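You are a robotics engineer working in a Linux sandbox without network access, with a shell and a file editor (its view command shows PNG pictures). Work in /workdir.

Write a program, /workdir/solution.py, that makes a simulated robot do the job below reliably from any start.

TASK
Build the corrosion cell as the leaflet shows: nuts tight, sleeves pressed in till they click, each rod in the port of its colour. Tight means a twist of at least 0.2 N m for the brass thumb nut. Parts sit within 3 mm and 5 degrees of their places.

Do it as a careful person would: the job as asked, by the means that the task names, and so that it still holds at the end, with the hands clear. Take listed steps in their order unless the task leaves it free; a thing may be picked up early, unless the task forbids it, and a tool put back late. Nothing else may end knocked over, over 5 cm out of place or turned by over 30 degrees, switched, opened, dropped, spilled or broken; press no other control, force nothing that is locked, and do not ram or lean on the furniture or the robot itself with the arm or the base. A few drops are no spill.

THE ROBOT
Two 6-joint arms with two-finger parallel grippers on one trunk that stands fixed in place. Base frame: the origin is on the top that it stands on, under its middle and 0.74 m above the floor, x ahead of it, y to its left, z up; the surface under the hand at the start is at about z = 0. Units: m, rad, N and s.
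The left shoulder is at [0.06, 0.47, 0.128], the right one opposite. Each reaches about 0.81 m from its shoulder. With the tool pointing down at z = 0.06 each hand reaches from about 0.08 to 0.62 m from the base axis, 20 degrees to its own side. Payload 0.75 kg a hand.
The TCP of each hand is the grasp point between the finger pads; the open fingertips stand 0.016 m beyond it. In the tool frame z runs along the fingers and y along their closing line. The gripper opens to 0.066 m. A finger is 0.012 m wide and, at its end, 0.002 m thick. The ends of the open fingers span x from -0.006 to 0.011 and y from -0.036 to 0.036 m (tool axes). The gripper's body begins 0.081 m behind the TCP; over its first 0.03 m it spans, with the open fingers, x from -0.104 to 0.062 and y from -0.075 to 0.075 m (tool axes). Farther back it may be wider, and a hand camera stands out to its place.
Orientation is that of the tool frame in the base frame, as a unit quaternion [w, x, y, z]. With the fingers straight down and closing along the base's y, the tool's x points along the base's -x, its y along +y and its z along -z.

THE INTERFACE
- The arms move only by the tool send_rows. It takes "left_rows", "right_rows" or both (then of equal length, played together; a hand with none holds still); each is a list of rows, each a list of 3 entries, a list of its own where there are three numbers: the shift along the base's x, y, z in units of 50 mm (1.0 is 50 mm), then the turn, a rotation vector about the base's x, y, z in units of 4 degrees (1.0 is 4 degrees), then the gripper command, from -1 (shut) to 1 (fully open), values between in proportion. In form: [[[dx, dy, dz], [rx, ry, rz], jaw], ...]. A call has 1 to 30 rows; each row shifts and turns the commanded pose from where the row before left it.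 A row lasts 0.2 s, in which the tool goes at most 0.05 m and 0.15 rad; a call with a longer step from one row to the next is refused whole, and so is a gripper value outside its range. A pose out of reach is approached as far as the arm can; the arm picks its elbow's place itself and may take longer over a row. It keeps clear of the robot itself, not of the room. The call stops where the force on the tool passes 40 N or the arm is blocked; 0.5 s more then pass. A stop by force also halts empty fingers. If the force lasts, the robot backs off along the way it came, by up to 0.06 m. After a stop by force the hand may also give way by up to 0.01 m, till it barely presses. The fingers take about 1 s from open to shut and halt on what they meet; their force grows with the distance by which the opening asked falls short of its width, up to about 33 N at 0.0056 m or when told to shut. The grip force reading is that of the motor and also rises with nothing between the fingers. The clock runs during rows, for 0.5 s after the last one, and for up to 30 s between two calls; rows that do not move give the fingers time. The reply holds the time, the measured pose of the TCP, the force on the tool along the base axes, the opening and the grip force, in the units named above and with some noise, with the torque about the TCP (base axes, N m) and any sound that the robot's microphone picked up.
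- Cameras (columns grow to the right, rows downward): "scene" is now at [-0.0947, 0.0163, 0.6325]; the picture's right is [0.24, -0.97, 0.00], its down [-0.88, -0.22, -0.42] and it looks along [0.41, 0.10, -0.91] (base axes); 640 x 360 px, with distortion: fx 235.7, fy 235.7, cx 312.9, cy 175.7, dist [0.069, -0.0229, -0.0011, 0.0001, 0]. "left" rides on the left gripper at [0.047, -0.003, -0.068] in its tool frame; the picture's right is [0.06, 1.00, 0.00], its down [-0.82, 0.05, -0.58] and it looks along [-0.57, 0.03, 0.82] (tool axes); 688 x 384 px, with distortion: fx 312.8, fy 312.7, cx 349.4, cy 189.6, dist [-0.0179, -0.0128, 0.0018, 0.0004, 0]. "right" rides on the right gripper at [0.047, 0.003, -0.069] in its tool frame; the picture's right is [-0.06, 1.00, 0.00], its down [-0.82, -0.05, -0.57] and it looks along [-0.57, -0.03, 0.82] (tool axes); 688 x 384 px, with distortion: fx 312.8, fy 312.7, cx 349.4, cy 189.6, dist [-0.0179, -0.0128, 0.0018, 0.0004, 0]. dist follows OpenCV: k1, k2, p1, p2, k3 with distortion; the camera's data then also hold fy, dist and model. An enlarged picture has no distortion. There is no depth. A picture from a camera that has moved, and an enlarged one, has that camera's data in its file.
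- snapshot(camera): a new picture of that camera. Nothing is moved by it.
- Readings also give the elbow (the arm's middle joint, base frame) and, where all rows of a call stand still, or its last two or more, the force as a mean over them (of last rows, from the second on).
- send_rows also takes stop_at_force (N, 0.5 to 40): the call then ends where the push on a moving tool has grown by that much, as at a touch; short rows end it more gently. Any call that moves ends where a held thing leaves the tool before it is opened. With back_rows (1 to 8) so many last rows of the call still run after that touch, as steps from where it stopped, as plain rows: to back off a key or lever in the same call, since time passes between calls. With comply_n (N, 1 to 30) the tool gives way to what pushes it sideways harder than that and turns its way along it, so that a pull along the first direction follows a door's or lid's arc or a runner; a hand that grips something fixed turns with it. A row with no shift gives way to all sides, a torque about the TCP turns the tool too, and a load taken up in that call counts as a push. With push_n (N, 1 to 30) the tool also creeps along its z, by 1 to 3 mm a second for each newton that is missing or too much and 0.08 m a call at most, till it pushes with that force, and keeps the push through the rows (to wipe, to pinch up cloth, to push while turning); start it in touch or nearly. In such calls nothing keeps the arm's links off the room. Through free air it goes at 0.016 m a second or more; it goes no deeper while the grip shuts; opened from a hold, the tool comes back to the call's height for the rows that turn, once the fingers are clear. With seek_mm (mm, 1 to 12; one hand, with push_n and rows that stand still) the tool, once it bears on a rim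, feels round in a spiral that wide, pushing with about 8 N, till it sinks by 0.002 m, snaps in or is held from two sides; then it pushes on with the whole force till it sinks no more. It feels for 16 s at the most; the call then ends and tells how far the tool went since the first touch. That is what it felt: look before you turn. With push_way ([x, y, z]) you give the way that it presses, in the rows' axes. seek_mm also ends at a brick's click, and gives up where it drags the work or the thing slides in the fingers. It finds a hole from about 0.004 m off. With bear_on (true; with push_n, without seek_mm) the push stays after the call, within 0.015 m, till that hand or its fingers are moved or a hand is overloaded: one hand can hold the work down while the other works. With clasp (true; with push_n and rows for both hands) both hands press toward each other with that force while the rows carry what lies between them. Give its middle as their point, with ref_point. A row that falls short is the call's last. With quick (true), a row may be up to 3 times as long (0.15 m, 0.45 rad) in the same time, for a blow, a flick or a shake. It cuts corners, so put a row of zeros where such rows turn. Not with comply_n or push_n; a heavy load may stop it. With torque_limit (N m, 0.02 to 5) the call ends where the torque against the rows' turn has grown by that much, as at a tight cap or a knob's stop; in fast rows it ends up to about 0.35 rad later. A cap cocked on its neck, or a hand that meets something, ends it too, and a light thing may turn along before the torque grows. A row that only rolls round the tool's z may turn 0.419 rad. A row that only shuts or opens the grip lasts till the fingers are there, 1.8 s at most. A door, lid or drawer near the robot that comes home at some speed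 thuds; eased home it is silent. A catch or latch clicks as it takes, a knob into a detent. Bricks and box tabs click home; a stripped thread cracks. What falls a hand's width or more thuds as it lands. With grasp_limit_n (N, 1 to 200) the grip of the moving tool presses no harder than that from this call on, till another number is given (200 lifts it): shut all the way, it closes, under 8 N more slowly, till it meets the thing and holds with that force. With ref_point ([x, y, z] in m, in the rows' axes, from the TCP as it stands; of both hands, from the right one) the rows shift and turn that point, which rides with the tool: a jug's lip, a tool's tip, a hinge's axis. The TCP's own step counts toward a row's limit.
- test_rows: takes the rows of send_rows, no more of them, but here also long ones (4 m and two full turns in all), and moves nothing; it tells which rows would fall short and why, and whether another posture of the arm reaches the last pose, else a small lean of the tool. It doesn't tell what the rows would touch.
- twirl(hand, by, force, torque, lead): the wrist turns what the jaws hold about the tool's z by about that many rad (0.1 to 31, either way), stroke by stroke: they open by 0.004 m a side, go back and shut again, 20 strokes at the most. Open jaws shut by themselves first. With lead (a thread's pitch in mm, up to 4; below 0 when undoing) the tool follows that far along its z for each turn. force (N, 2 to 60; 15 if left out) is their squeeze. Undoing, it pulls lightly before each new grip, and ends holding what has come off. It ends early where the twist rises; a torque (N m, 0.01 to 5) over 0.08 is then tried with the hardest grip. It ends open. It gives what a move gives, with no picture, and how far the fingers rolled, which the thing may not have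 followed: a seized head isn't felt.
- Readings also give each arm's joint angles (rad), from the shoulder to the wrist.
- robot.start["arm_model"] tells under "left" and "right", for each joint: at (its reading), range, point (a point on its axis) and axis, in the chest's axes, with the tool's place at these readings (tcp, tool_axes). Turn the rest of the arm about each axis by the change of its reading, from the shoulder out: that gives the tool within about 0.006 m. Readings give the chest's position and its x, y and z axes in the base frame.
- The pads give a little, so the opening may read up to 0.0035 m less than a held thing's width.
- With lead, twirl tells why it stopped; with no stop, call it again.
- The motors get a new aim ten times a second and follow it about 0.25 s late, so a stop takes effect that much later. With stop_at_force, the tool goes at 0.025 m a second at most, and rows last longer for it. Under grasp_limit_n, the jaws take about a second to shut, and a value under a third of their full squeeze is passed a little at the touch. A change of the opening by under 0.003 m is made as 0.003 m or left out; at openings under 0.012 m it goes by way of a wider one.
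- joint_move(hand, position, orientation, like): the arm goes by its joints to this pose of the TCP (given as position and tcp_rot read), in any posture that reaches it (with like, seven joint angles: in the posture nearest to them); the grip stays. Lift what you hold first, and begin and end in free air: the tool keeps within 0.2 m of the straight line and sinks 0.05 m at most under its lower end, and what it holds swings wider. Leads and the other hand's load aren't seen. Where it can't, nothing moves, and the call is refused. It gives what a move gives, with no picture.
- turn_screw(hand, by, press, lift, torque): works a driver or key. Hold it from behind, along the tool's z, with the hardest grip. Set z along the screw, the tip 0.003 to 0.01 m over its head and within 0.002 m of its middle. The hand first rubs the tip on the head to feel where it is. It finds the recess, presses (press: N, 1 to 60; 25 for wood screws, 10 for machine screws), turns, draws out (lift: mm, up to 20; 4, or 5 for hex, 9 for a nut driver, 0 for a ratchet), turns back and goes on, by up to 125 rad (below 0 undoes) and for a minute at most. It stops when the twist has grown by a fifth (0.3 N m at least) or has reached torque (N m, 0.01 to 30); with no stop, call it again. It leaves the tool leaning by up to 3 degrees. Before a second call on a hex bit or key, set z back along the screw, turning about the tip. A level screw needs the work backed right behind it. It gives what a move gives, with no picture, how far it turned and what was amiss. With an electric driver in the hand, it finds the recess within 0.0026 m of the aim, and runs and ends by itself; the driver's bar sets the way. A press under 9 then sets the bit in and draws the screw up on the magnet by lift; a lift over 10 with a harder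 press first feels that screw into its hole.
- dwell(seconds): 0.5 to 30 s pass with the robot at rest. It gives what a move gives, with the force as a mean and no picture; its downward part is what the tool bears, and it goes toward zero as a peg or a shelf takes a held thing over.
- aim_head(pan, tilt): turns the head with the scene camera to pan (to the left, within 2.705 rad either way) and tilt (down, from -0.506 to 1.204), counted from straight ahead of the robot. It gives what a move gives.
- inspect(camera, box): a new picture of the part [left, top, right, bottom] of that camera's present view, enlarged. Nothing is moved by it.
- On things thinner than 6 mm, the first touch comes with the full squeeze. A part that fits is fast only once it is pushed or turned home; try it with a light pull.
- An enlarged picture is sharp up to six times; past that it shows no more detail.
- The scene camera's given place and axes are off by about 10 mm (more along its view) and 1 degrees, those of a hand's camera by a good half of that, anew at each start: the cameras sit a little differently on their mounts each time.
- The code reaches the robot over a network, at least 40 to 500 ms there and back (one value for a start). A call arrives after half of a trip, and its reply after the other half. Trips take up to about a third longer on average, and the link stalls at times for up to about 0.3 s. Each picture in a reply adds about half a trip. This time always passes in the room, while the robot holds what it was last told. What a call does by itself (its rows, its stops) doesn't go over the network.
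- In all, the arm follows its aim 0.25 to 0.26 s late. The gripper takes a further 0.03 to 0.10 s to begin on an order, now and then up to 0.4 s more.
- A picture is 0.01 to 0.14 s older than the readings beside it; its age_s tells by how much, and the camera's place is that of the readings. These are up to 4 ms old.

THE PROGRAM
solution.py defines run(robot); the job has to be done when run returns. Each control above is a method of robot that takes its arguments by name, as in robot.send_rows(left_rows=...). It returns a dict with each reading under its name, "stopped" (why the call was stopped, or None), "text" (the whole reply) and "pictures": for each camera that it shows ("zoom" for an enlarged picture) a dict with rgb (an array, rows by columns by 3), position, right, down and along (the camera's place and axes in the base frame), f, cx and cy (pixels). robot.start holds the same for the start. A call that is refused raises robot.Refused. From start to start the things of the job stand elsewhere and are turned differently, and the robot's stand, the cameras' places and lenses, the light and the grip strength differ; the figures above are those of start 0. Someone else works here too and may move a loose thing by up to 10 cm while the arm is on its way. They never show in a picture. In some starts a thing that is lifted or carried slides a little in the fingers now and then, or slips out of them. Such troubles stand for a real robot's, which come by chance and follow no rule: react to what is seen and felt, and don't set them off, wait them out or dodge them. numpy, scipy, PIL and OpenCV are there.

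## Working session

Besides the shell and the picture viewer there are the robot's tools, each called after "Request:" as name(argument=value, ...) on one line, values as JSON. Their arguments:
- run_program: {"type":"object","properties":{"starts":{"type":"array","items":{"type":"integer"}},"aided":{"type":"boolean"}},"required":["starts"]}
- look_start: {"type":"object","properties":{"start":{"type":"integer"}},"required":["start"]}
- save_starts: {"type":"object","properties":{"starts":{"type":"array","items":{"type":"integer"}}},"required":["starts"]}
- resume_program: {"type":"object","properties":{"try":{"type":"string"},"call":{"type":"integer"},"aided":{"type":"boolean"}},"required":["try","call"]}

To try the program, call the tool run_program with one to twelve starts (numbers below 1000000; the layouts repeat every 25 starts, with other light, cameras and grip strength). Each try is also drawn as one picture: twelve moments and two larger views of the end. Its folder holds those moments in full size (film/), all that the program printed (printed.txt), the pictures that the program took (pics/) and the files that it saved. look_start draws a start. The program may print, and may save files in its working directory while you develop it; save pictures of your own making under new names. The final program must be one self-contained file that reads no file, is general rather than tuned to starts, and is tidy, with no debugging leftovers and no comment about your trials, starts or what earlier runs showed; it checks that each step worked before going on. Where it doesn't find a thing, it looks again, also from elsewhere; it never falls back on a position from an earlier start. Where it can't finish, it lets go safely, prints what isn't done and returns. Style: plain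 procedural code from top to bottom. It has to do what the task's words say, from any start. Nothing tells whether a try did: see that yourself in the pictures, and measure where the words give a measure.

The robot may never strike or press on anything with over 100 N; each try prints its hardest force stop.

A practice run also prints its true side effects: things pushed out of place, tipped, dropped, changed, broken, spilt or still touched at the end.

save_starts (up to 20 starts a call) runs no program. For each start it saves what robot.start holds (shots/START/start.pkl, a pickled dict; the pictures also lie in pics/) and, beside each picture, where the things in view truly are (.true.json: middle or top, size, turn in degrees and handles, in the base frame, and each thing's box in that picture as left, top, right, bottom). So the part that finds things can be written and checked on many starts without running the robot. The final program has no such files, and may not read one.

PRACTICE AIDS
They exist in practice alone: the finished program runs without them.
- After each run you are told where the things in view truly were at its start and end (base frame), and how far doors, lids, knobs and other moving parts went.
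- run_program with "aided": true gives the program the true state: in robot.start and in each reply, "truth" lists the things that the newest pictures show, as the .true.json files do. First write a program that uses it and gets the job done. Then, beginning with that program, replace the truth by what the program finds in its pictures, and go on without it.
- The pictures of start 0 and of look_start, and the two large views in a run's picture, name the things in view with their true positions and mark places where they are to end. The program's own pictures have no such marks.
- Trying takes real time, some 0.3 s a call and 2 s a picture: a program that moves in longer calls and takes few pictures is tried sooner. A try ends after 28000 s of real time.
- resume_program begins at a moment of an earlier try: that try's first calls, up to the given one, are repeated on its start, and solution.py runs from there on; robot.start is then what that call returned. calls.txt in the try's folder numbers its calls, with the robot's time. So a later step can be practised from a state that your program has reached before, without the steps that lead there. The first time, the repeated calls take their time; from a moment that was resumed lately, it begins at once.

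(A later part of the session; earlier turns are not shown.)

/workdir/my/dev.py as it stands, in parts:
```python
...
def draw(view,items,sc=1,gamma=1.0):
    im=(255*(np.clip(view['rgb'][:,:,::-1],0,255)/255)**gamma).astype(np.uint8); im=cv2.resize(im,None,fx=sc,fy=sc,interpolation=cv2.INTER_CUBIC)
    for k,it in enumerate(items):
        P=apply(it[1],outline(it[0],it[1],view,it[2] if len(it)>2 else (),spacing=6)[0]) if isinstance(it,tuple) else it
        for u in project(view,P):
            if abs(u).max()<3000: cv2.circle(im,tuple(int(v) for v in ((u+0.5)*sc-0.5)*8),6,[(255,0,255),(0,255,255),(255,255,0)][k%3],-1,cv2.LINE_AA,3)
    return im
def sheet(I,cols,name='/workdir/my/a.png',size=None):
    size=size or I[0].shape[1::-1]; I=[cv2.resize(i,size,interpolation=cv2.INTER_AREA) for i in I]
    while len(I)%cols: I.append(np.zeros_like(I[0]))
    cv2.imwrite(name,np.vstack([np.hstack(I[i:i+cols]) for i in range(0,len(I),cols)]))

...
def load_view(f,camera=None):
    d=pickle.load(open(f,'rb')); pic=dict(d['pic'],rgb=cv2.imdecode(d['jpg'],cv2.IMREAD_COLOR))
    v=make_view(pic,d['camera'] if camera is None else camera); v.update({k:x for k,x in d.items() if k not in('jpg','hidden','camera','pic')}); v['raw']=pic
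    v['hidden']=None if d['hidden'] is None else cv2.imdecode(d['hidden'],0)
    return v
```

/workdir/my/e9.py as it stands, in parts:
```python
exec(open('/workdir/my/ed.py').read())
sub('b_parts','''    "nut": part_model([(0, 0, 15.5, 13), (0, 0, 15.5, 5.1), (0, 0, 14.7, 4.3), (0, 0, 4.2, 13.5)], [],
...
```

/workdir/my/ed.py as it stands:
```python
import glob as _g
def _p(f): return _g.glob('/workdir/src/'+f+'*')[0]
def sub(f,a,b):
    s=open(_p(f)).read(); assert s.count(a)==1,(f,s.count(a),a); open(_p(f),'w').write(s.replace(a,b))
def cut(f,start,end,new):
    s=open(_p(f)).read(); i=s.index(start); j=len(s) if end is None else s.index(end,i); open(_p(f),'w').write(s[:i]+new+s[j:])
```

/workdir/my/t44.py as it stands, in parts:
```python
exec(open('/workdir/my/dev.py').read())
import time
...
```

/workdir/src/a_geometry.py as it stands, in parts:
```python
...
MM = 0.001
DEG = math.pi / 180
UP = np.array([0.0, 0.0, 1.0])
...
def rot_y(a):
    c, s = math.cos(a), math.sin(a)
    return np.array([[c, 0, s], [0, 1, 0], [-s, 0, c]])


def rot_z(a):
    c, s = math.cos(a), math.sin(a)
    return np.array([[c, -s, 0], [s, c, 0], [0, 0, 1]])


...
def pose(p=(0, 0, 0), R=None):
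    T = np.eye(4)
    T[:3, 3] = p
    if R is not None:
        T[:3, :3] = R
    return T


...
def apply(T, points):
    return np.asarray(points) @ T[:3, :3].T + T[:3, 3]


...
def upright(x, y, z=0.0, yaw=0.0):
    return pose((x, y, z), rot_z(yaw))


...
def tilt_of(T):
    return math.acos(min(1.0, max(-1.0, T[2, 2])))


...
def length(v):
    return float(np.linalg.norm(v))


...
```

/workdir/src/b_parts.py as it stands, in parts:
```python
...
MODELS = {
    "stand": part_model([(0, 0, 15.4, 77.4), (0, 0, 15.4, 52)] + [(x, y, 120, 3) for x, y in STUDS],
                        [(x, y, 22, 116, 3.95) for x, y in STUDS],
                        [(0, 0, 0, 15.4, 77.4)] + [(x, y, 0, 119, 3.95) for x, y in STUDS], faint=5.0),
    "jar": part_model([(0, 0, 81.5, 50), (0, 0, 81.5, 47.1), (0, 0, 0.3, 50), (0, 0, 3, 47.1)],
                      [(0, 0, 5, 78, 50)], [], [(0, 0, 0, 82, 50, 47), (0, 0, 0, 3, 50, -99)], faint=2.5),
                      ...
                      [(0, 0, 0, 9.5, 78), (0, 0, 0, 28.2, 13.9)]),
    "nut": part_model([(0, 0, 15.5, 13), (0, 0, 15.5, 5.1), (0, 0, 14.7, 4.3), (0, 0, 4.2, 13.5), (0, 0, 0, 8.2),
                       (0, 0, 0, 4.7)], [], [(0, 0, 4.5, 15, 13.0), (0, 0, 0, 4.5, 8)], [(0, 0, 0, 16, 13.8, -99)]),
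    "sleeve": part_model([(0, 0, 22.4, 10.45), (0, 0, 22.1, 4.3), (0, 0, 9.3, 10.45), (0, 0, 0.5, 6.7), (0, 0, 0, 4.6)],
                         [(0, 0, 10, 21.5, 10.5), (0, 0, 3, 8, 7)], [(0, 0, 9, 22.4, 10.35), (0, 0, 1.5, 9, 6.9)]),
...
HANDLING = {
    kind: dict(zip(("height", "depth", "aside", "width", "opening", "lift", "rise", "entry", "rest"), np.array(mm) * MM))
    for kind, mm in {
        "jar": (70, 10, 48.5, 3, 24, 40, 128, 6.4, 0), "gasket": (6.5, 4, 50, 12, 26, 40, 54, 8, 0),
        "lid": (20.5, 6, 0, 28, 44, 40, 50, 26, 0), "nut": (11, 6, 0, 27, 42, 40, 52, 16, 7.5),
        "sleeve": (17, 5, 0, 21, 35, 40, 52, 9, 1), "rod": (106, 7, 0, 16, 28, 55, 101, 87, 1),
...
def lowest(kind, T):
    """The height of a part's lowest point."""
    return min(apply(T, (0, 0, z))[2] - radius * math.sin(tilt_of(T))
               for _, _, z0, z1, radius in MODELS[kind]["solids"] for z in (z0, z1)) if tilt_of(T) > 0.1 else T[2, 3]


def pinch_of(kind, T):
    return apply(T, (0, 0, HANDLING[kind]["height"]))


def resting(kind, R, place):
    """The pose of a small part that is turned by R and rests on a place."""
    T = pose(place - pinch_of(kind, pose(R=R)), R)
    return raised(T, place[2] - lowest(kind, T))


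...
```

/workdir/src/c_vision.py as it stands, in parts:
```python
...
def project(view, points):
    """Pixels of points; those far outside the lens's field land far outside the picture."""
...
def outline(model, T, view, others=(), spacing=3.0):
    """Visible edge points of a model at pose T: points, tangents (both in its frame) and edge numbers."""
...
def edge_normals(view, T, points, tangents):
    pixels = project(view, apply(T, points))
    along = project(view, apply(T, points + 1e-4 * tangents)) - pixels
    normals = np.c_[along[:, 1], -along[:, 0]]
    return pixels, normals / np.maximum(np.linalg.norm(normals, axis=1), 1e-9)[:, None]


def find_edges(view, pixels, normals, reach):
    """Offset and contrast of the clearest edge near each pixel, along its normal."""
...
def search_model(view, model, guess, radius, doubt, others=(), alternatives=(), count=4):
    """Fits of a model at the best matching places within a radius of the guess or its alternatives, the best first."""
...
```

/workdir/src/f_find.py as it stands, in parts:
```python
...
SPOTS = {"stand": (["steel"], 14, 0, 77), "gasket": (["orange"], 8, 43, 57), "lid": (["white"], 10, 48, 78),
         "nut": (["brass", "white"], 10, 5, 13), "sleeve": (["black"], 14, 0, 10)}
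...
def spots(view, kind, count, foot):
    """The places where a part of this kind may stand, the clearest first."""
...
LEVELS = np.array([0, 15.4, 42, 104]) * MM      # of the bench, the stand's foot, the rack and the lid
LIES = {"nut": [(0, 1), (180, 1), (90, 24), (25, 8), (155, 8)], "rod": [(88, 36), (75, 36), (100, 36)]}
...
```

View /workdir/my/a.png

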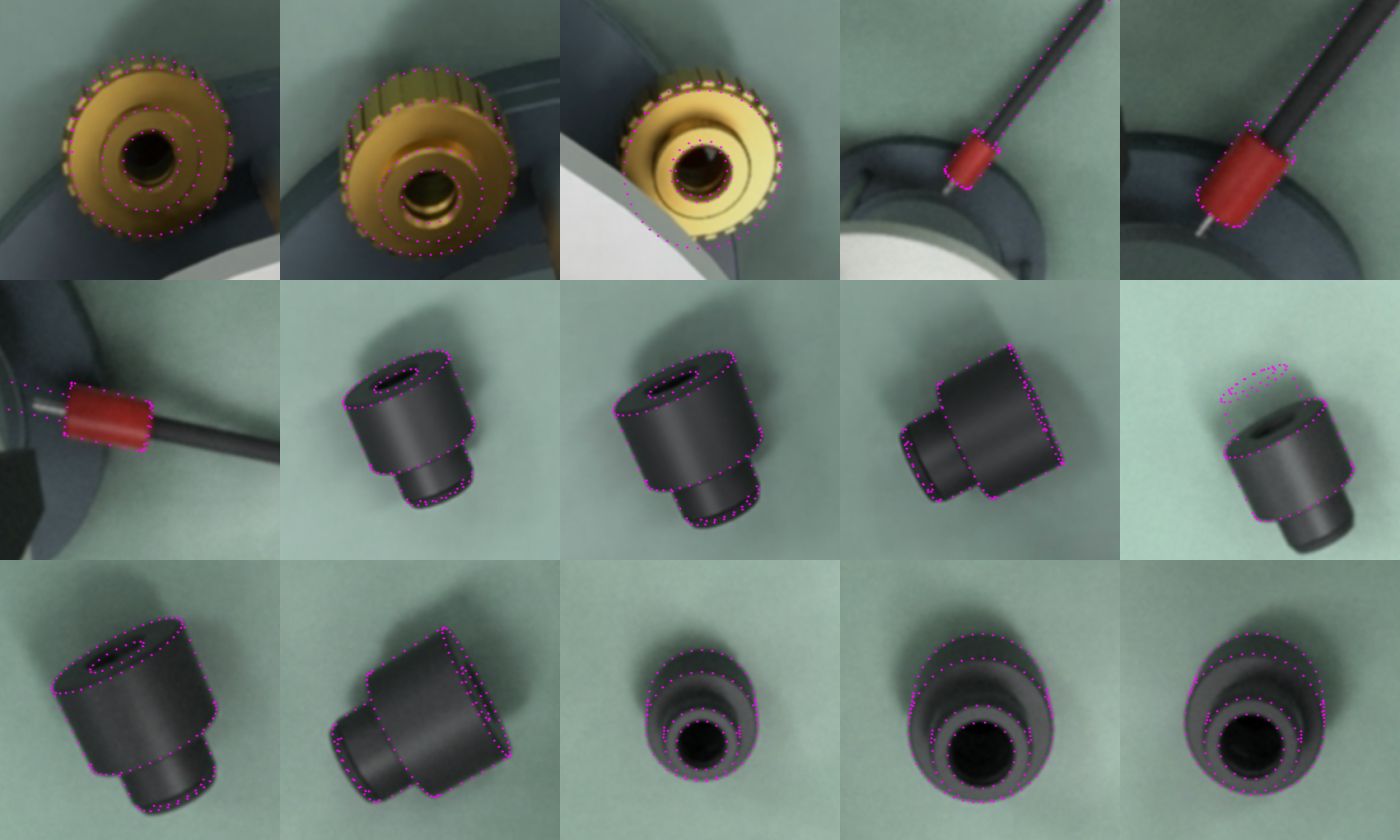

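```bash
cd /workdir; cat > my/t45.py <<'EOF'
exec(open('/workdir/my/dev.py').read())
import time,random
def note(*a): pass
SPOTS['rod']=(['red'],8,0,9)
def all_fits(view,kind,place,radius,others):
    fits=[]
    for tilt, count in LIES["rod" if "rod" in kind else "nut"]:
        guess, *more = [resting(kind, rot_z(a) @ rot_y(tilt * DEG), place) for a in np.arange(count) * 2 * math.pi / count]
        lean = 0.15 if more else 0.02
        fits += [(T,s,tilt) for T,s,_ in search_model(view, MODELS[kind], guess, radius, [0.004] * 3 + [lean, lean, 0], others, more, 6 if more else 3)]
    return fits
D=[]
truth={'nut':180,'rod':81}
for n,kind,z in [(23,'nut',.0154),(25,'nut',.0154),(27,'nut',.0154),(29,'rod',0.0154),(31,'rod',.0154),(33,'rod',.0154),(35,'sleeve',0),(37,'sleeve',0),(39,'sleeve',0),(41,'sleeve',0),(43,'sleeve',0),(45,'sleeve',0),(47,'sleeve',0),(49,'sleeve',0),(51,'sleeve',0)]:
    f='runs/034_start10/dbg/%03d_%s.pkl'%((n,'zoom') if kind!='rod' else (n-1,'whole')); v=load_view(f); p=v['p'].copy()
    pl=spots(v,kind,3,z); p[:2]=min(pl,key=lambda q:length(q-p[:2])); p[2]=z
    o=[(MODELS['lid']['solids'],upright(.168,-.031,.094))]
    ax={'nut':(0,0,-1),'rod':(-.31,-.94,.16)}.get(kind) or ((-.18,-.98,0) if n<40 else (-.9,.43,0) if n<46 else (0,0,-1))
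    D.append((f,kind,o,np.array(ax),all_fits(v,kind,p,0.01,o)))
random.seed(1)
for kind,N in (('nut',45),('sleeve',30)):
    F=sorted(glob.glob('runs/033_*/dbg/*_%s.pkl'%kind)); F=[f for f in F if 'load' not in f]; random.shuffle(F); k=0
    for f in F:
        v=load_view(f); T=v['T']
        if T[2,3]>0.01 or length(v['camera'][:3,3]-T[:3,3])<0.115: continue
        D.append((f,kind,v['others'],UP,all_fits(v,kind,v['guess'][:3,3]*(1,1,0),0.012,v['others']))); k+=1
        if k==N: break
pickle.dump(D,open('my/anyway.pkl','wb')); print(len(D))
EOF
time python3 my/t45.py
cat > my/t46.py <<'EOF'
exec(open('/workdir/my/dev.py').read())
SPOTS['rod']=(['red'],8,0,9)
D=pickle.load(open('my/anyway.pkl','rb'))
def per_edge(view,kind,T,others):
    m=MODELS[kind]; P,t,k=outline(m,T,view,others)
    if len(P)<6: return {}
    off,c=find_edges(view,*edge_normals(view,T,P,t),2.5)
    met=(abs(off)<1.2)*np.clip(c/m['faint']/2,0,1)
    return {int(e):(int((k==e).sum()),round(float(met[k==e].mean()),2)) for e in np.unique(k)}
for f,kind,o,ax,fits in D[:3]+D[15:21]+D[12:15]+D[60:63]:
    v=load_view(f); print(f)
    for tilt in (0,180,25):
        T,s,_=max([x for x in fits if x[2]==tilt],key=lambda x:x[1]); print('   %3.0f low %.0f %.2f'%(tilt_of(T)/DEG,lowest(kind,T)*1e3,s),per_edge(v,kind,T,o))
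EOF
python3 my/t46.py
```

```text
83
runs/034_start10/dbg/023_zoom.pkl
     0 low 12 0.65 {0: (90, 0.8), 1: (35, 0.52), 2: (29, 0.86), 3: (51, 0.48)}
   180 low 13 0.67 {0: (44, 0.54), 3: (93, 0.7), 4: (56, 0.8), 5: (32, 0.6)}
    16 low 14 0.65 {0: (91, 0.77), 1: (35, 0.51), 2: (30, 0.67), 3: (51, 0.73)}
runs/034_start10/dbg/025_zoom.pkl
     0 low 11 0.67 {0: (92, 0.85), 1: (36, 0.43), 2: (30, 0.59), 3: (53, 0.66)}
   180 low 14 0.69 {0: (47, 0.59), 3: (95, 0.79), 4: (58, 0.81), 5: (33, 0.36)}
    21 low 14 0.55 {0: (94, 0.63), 1: (37, 0.64), 2: (31, 0.26), 3: (50, 0.61)}
runs/034_start10/dbg/027_zoom.pkl
     0 low 18 0.62 {0: (65, 0.83), 1: (35, 0.45), 2: (30, 0.53), 3: (48, 0.61)}
   180 low 13 0.67 {0: (42, 0.44), 3: (66, 0.77), 4: (47, 1.0), 5: (31, 0.55)}
    15 low 16 0.67 {0: (65, 0.67), 1: (35, 0.66), 2: (30, 0.8), 3: (48, 0.75)}
runs/033_start26/dbg/054_nut.pkl
     0 low 0 0.86 {0: (159, 1.0), 1: (62, 1.0), 2: (52, 1.0), 3: (79, 0.41)}
   179 low 1 0.46 {0: (69, 0.37), 3: (160, 0.93), 4: (100, 0.11), 5: (57, 0.2)}
     2 low 1 0.87 {0: (160, 1.0), 1: (63, 1.0), 2: (53, 1.0), 3: (81, 0.55)}
runs/033_start44/dbg/038_nut.pkl
     0 low -1 0.86 {0: (158, 0.87), 1: (62, 0.92), 2: (52, 1.0), 3: (74, 0.65)}
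   179 low 1 0.54 {0: (55, 0.72), 3: (160, 0.84), 4: (100, 0.09), 5: (57, 0.66)}
    11 low -1 0.79 {0: (159, 0.87), 1: (62, 0.93), 2: (52, 0.83), 3: (74, 0.65)}
runs/033_start14/dbg/038_nut.pkl
     0 low -0 0.83 {0: (160, 0.84), 1: (64, 0.84), 2: (54, 1.0), 3: (66, 0.68)}
   179 low 1 0.52 {0: (43, 0.8), 3: (160, 0.77), 4: (103, 0.09), 5: (59, 0.6)}
    10 low -1 0.84 {0: (160, 0.88), 1: (64, 0.83), 2: (54, 1.0), 3: (60, 0.9)}
runs/033_start17/dbg/049_nut.pkl
     1 low 0 0.87 {0: (158, 1.0), 1: (62, 0.97), 2: (52, 1.0), 3: (82, 0.42)}
   180 low -1 0.50 {0: (72, 0.33), 3: (160, 1.0), 4: (97, 0.12), 5: (56, 0.34)}
     4 low 2 0.78 {0: (160, 0.87), 1: (62, 0.97), 2: (52, 1.0), 3: (83, 0.49)}
runs/033_start12/dbg/060_nut.pkl
     1 low -0 0.79 {0: (160, 0.84), 1: (66, 0.95), 2: (55, 0.84), 3: (88, 0.6)}
   179 low 4 0.40 {0: (80, 0.57), 3: (160, 0.74), 4: (108, 0.15), 5: (61, 0.21)}
     4 low 0 0.65 {0: (160, 0.64), 1: (66, 0.65), 2: (55, 0.95), 3: (88, 0.66)}
runs/033_start17/dbg/065_nut.pkl
     0 low -0 0.87 {0: (156, 1.0), 1: (61, 1.0), 2: (51, 1.0), 3: (83, 0.44)}
   180 low -1 0.52 {0: (72, 0.39), 3: (159, 1.0), 4: (96, 0.11), 5: (55, 0.33)}
     3 low 1 0.84 {0: (157, 0.96), 1: (61, 1.0), 2: (52, 1.0), 3: (83, 0.49)}
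runs/034_start10/dbg/047_zoom.pkl
     1 low -6 0.75 {0: (66, 0.71), 1: (27, 0.48), 2: (35, 0.94), 5: (22, 0.86)}
   179 low -0 0.83 {0: (35, 0.97), 2: (67, 0.86), 3: (43, 0.7), 4: (29, 1.0), 5: (22, 0.95), 6: (10, 1.0)}
    21 low -1 0.73 {0: (67, 0.66), 1: (27, 0.57), 2: (24, 1.0), 5: (22, 1.0)}
runs/034_start10/dbg/049_zoom.pkl
     0 low -8 0.74 {0: (81, 0.82), 1: (33, 0.23), 2: (40, 0.93), 5: (28, 0.82)}
   179 low 0 0.76 {0: (43, 0.93), 2: (86, 0.7), 3: (55, 0.72), 4: (38, 1.0), 5: (30, 0.87), 6: (12, 0.74)}
    22 low -0 0.58 {0: (85, 0.5), 1: (35, 0.31), 2: (26, 1.0), 5: (30, 1.0)}
runs/034_start10/dbg/051_zoom.pkl
     0 low -8 0.76 {0: (78, 0.83), 1: (32, 0.46), 2: (38, 0.95), 5: (26, 0.85)}
   180 low 1 0.70 {0: (41, 0.93), 2: (83, 0.77), 3: (53, 0.19), 4: (36, 1.0), 5: (28, 0.89), 6: (12, 0.54)}
    21 low 2 0.67 {0: (83, 0.57), 1: (34, 0.31), 2: (25, 1.0), 5: (28, 1.0)}
runs/033_start12/dbg/145_sleeve.pkl
     0 low -0 0.96 {0: (136, 0.89), 1: (56, 1.0), 2: (66, 0.98), 5: (46, 1.0)}
   180 low 9 0.62 {0: (71, 0.99), 2: (147, 0.89), 3: (94, 0.27), 4: (64, 0.2), 5: (50, 1.0), 6: (22, 0.08)}
     3 low -2 0.75 {0: (135, 0.84), 1: (55, 0.44), 2: (67, 0.94), 5: (46, 0.91)}
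runs/033_start26/dbg/087_sleeve.pkl
     0 low 1 0.96 {0: (138, 0.91), 1: (56, 1.0), 2: (71, 0.97), 5: (48, 1.0)}
   180 low 10 0.60 {0: (75, 0.97), 2: (125, 0.88), 3: (94, 0.21), 4: (64, 0.17), 5: (50, 1.0), 6: (22, 0.08)}
     3 low 0 0.76 {0: (137, 0.8), 1: (56, 0.45), 2: (71, 0.96), 3: (11, 0.91), 5: (48, 1.0)}
runs/033_start17/dbg/123_sleeve.pkl
     1 low 1 0.96 {0: (160, 0.94), 1: (87, 1.0), 2: (81, 0.86), 5: (60, 1.0)}
   179 low 10 0.52 {0: (81, 0.86), 2: (125, 0.92), 3: (147, 0.2), 4: (101, 0.27), 5: (60, 1.0), 6: (34, 0.17)}
     1 low 1 0.96 {0: (160, 0.94), 1: (87, 1.0), 2: (81, 0.87), 5: (60, 1.0)}
real	3m30.100s
user	3m27.991s
sys	0m1.365s
```

```bash
cd /workdir; cat > my/t47.py <<'EOF'
exec(open('/workdir/my/dev.py').read())
D=pickle.load(open('my/anyway.pkl','rb'))
def scan(items,rims,span):
  for z0,r0 in rims:
    res=[]
    for z in np.arange(z0-span,z0+span+.01,0.25):
        for r in np.arange(r0-1,r0+1.01,0.1):
            sc=[]
            for v,T,o in items:
                m=dict(MODELS[kind],rims=[(0,0,z*MM,r*MM)],flanks=[],solids=[])
                P,t,k=outline(m,T,v,o); off,c=find_edges(v,*edge_normals(v,T,P,t),2.5)
                sc.append(((abs(off)<1.0)*np.clip(c/12,0,1)).mean())
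            res.append((round(float(np.mean(sc)),2),round(float(z),2),round(float(r),1)))
    res.sort(reverse=True); out=[]
    for x in res:
        if all(abs(x[2]-y[2])>0.35 for y in out): out.append(x)
    print(kind,z0,r0,out[:3])
I=[]
for kind,sl,rims in (('nut',slice(0,3),[(0,4.5),(0,8),(4.2,13),(4,8.5)]),('sleeve',slice(12,15),[(0,4.5),(0.5,6.7),(9.3,10.4)])):
    items=[]
    for f,kind,o,ax,fits in D[sl]:
        v=load_view(f); T,s,_=max([x for x in fits if x[2]==180],key=lambda x:x[1]); items.append((v,T,o))
        im=draw(v,[],4,0.8); u=(project(v,apply(T,(0,0,.005)))*4).astype(int); u=np.clip(u,250,np.array(im.shape[1::-1])-250); I.append(im[u[1]-250:u[1]+250,u[0]-250:u[0]+250])
    scan(items,rims,1.5)
sheet(I,3,size=(430,430))
EOF
python3 my/t47.py
```

```text
nut 0 4.5 [(0.59, 1.25, 4.8), (0.58, 1.25, 4.0), (0.56, -0.75, 5.2)]
nut 0 8 [(0.84, 0.0, 8.2), (0.6, -0.5, 7.8), (0.56, 1.5, 8.8)]
nut 4.2 13 [(0.75, 3.95, 13.4), (0.66, 3.2, 13.8), (0.49, 3.2, 13.0)]
nut 4 8.5 [(0.57, 2.5, 8.7), (0.45, 2.75, 8.3), (0.44, 3.75, 9.1)]
sleeve 0 4.5 [(1.0, 0.5, 4.6), (0.47, -1.25, 4.2), (0.42, 1.5, 5.0)]
sleeve 0.5 6.7 [(0.78, 1.0, 6.4), (0.67, 1.5, 7.3), (0.66, -0.5, 6.8)]
sleeve 9.3 10.4 [(0.83, 8.55, 10.3), (0.78, 10.3, 10.7), (0.61, 10.3, 9.8)]
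```

View /workdir/my/a.png

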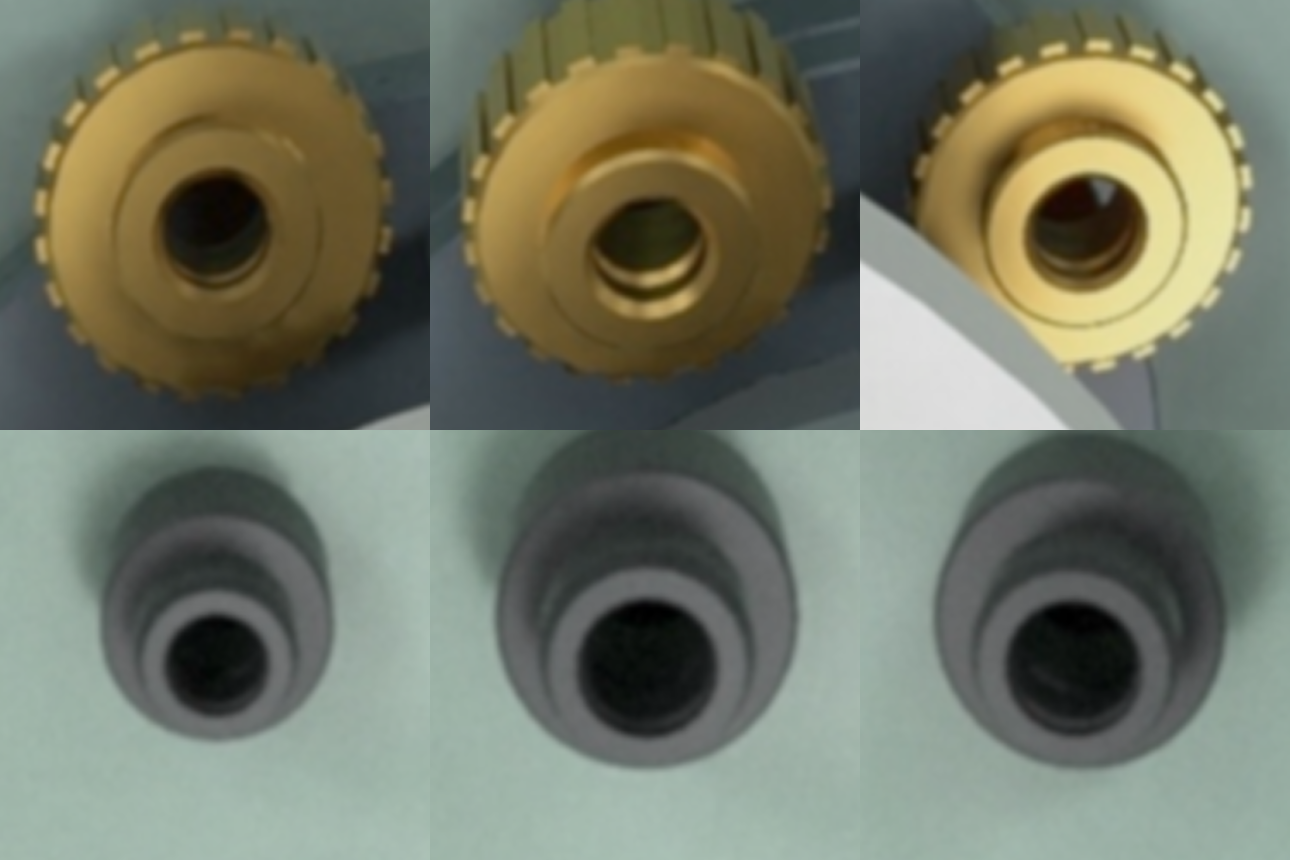

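```bash
cd /workdir; cat > my/e10.py <<'EOF'
exec(open('/workdir/my/ed.py').read())
sub('b_parts','''(0, 0, 4.2, 13.5), (0, 0, 0, 8.2),
                       (0, 0, 0, 4.7)], [],''','''(0, 0, 4.2, 13.5), (0, 0, 0, 8.1),
                       (0, 0, 0, 4.9), (0, 0, 0.8, 4.1)], [],''')
sub('b_parts','''(0, 0, 0.5, 6.7), (0, 0, 0, 4.6)]''','''(0, 0, 0.5, 6.7), (0, 0, 0.2, 4.6)]''')
sub('b_parts','''def pinch_of(kind, T):
    return apply(T, (0, 0, HANDLING[kind]["height"]))


def resting(kind, R, place):
    """The pose of a small part that is turned by R and rests on a place."""
    T = pose(place - pinch_of(kind, pose(R=R)), R)
''','''def head_of(kind, T):
    """The middle of the thick piece by which a small part is seen and held."""
    return apply(T, (0, 0, HANDLING[kind]["height"] - 4 * MM))


def resting(kind, R, place):
    """The pose of a small part that is turned by R and rests with its head over a place."""
    T = pose(place - head_of(kind, pose(R=R)), R)
''')
EOF
python3 my/e10.py; sed -i "s/(('nut',45),('sleeve',30))/(('nut',30),('sleeve',20))/" my/t45.py; time python3 my/t45.py
cat > my/t46.py <<'EOF'
exec(open('/workdir/my/dev.py').read())
D=pickle.load(open('my/anyway.pkl','rb'))
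def evidence(view,kind,T,others,decoy,miss):
    m=MODELS[kind]; P,t,k=outline(m,T,view,others)
    if len(P)<6: return 0
    px,nm=edge_normals(view,T,P,t); scale=view['f'][0]/length(head_of(kind,T)-view['camera'][:3,3])
    def met(d):
        off,c=find_edges(view,px+nm*d,nm,2.5); return (abs(off)<1.2)*np.clip(c/m['faint']/2,0,1)
    d=max(4,1.5*MM*scale)
    n=np.bincount(k); 
    return (met(0)-decoy*(met(d)+met(-d))/2-miss).sum()/100
V=[load_view(f) for f,*_ in D]
for decoy,miss in ((0,0.3),(0,0.5),(1,0.0),(1,0.2),(1,.35),(0.5,0.4)):
    out=[]
    for v,(f,kind,o,ax,fits) in zip(V,D):
        afloat=lambda T: np.clip(100 * (abs(LEVELS - lowest(kind, T)).min() - 2 * MM), 0, 0.4)
        sc=[(evidence(v,kind,T,o,decoy,miss)*(1-afloat(T))*(0.85 if tilt in(25,155) else 1),T[:3,2]@ax/length(ax)>0.93) for T,s,tilt in fits]
        good=max([s for s,g in sc if g],default=0); bad=max([s for s,g in sc if not g],default=0.01)
        out.append(bad/max(good,1e-3))
    out=np.array(out); print(decoy,miss,out[:15],'upright nuts',np.sort(out[15:45])[-3:],'sleeves',np.sort(out[45:])[-3:])
EOF
python3 my/t46.py
```

```text
65
0 0.3 [0.89 0.92 0.78 0.34 0.53 0.59 0.54 0.64 0.47 0.82 0.64 0.29 0.44 0.37 0.46] upright nuts [0.62 0.62 0.75] sleeves [0.53 0.56 0.58]
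0 0.5 [ 0.88  0.94  0.74  0.1   0.25  0.52  0.24  0.36 -0.21  0.71  0.34 -0.07  0.37  0.31  0.45] upright nuts [0.47 0.48 0.54] sleeves [0.37 0.38 0.38]
1 0.0 [0.81 0.73 0.66 0.32 0.65 0.62 0.77 0.87 0.8  0.97 0.84 0.48 0.46 0.4  0.46] upright nuts [4.05 4.9  7.42] sleeves [0.61 0.61 0.64]
1 0.2 [0.73 0.61 0.52 0.05 0.48 0.58 0.64 0.8  0.64 0.97 0.74 0.18 0.4  0.3  0.45] upright nuts [0.58 0.62 0.67] sleeves [0.49 0.49 0.49]
1 0.35 [ 0.57  0.24  0.13 -0.53  0.14  0.52  0.33  0.61 -5.52  0.99  0.48 -2.28  0.32  0.23  0.48] upright nuts [0.48 0.49 0.62] sleeves [0.33 0.34 0.34]
0.5 0.4 [ 0.76  0.69  0.51 -0.04  0.27  0.53  0.34  0.52 -0.12  0.82  0.46 -0.22  0.36  0.29  0.45] upright nuts [0.46 0.51 0.59] sleeves [0.37 0.38 0.39]
real	2m33.442s
user	2m33.048s
sys	0m0.452s
```

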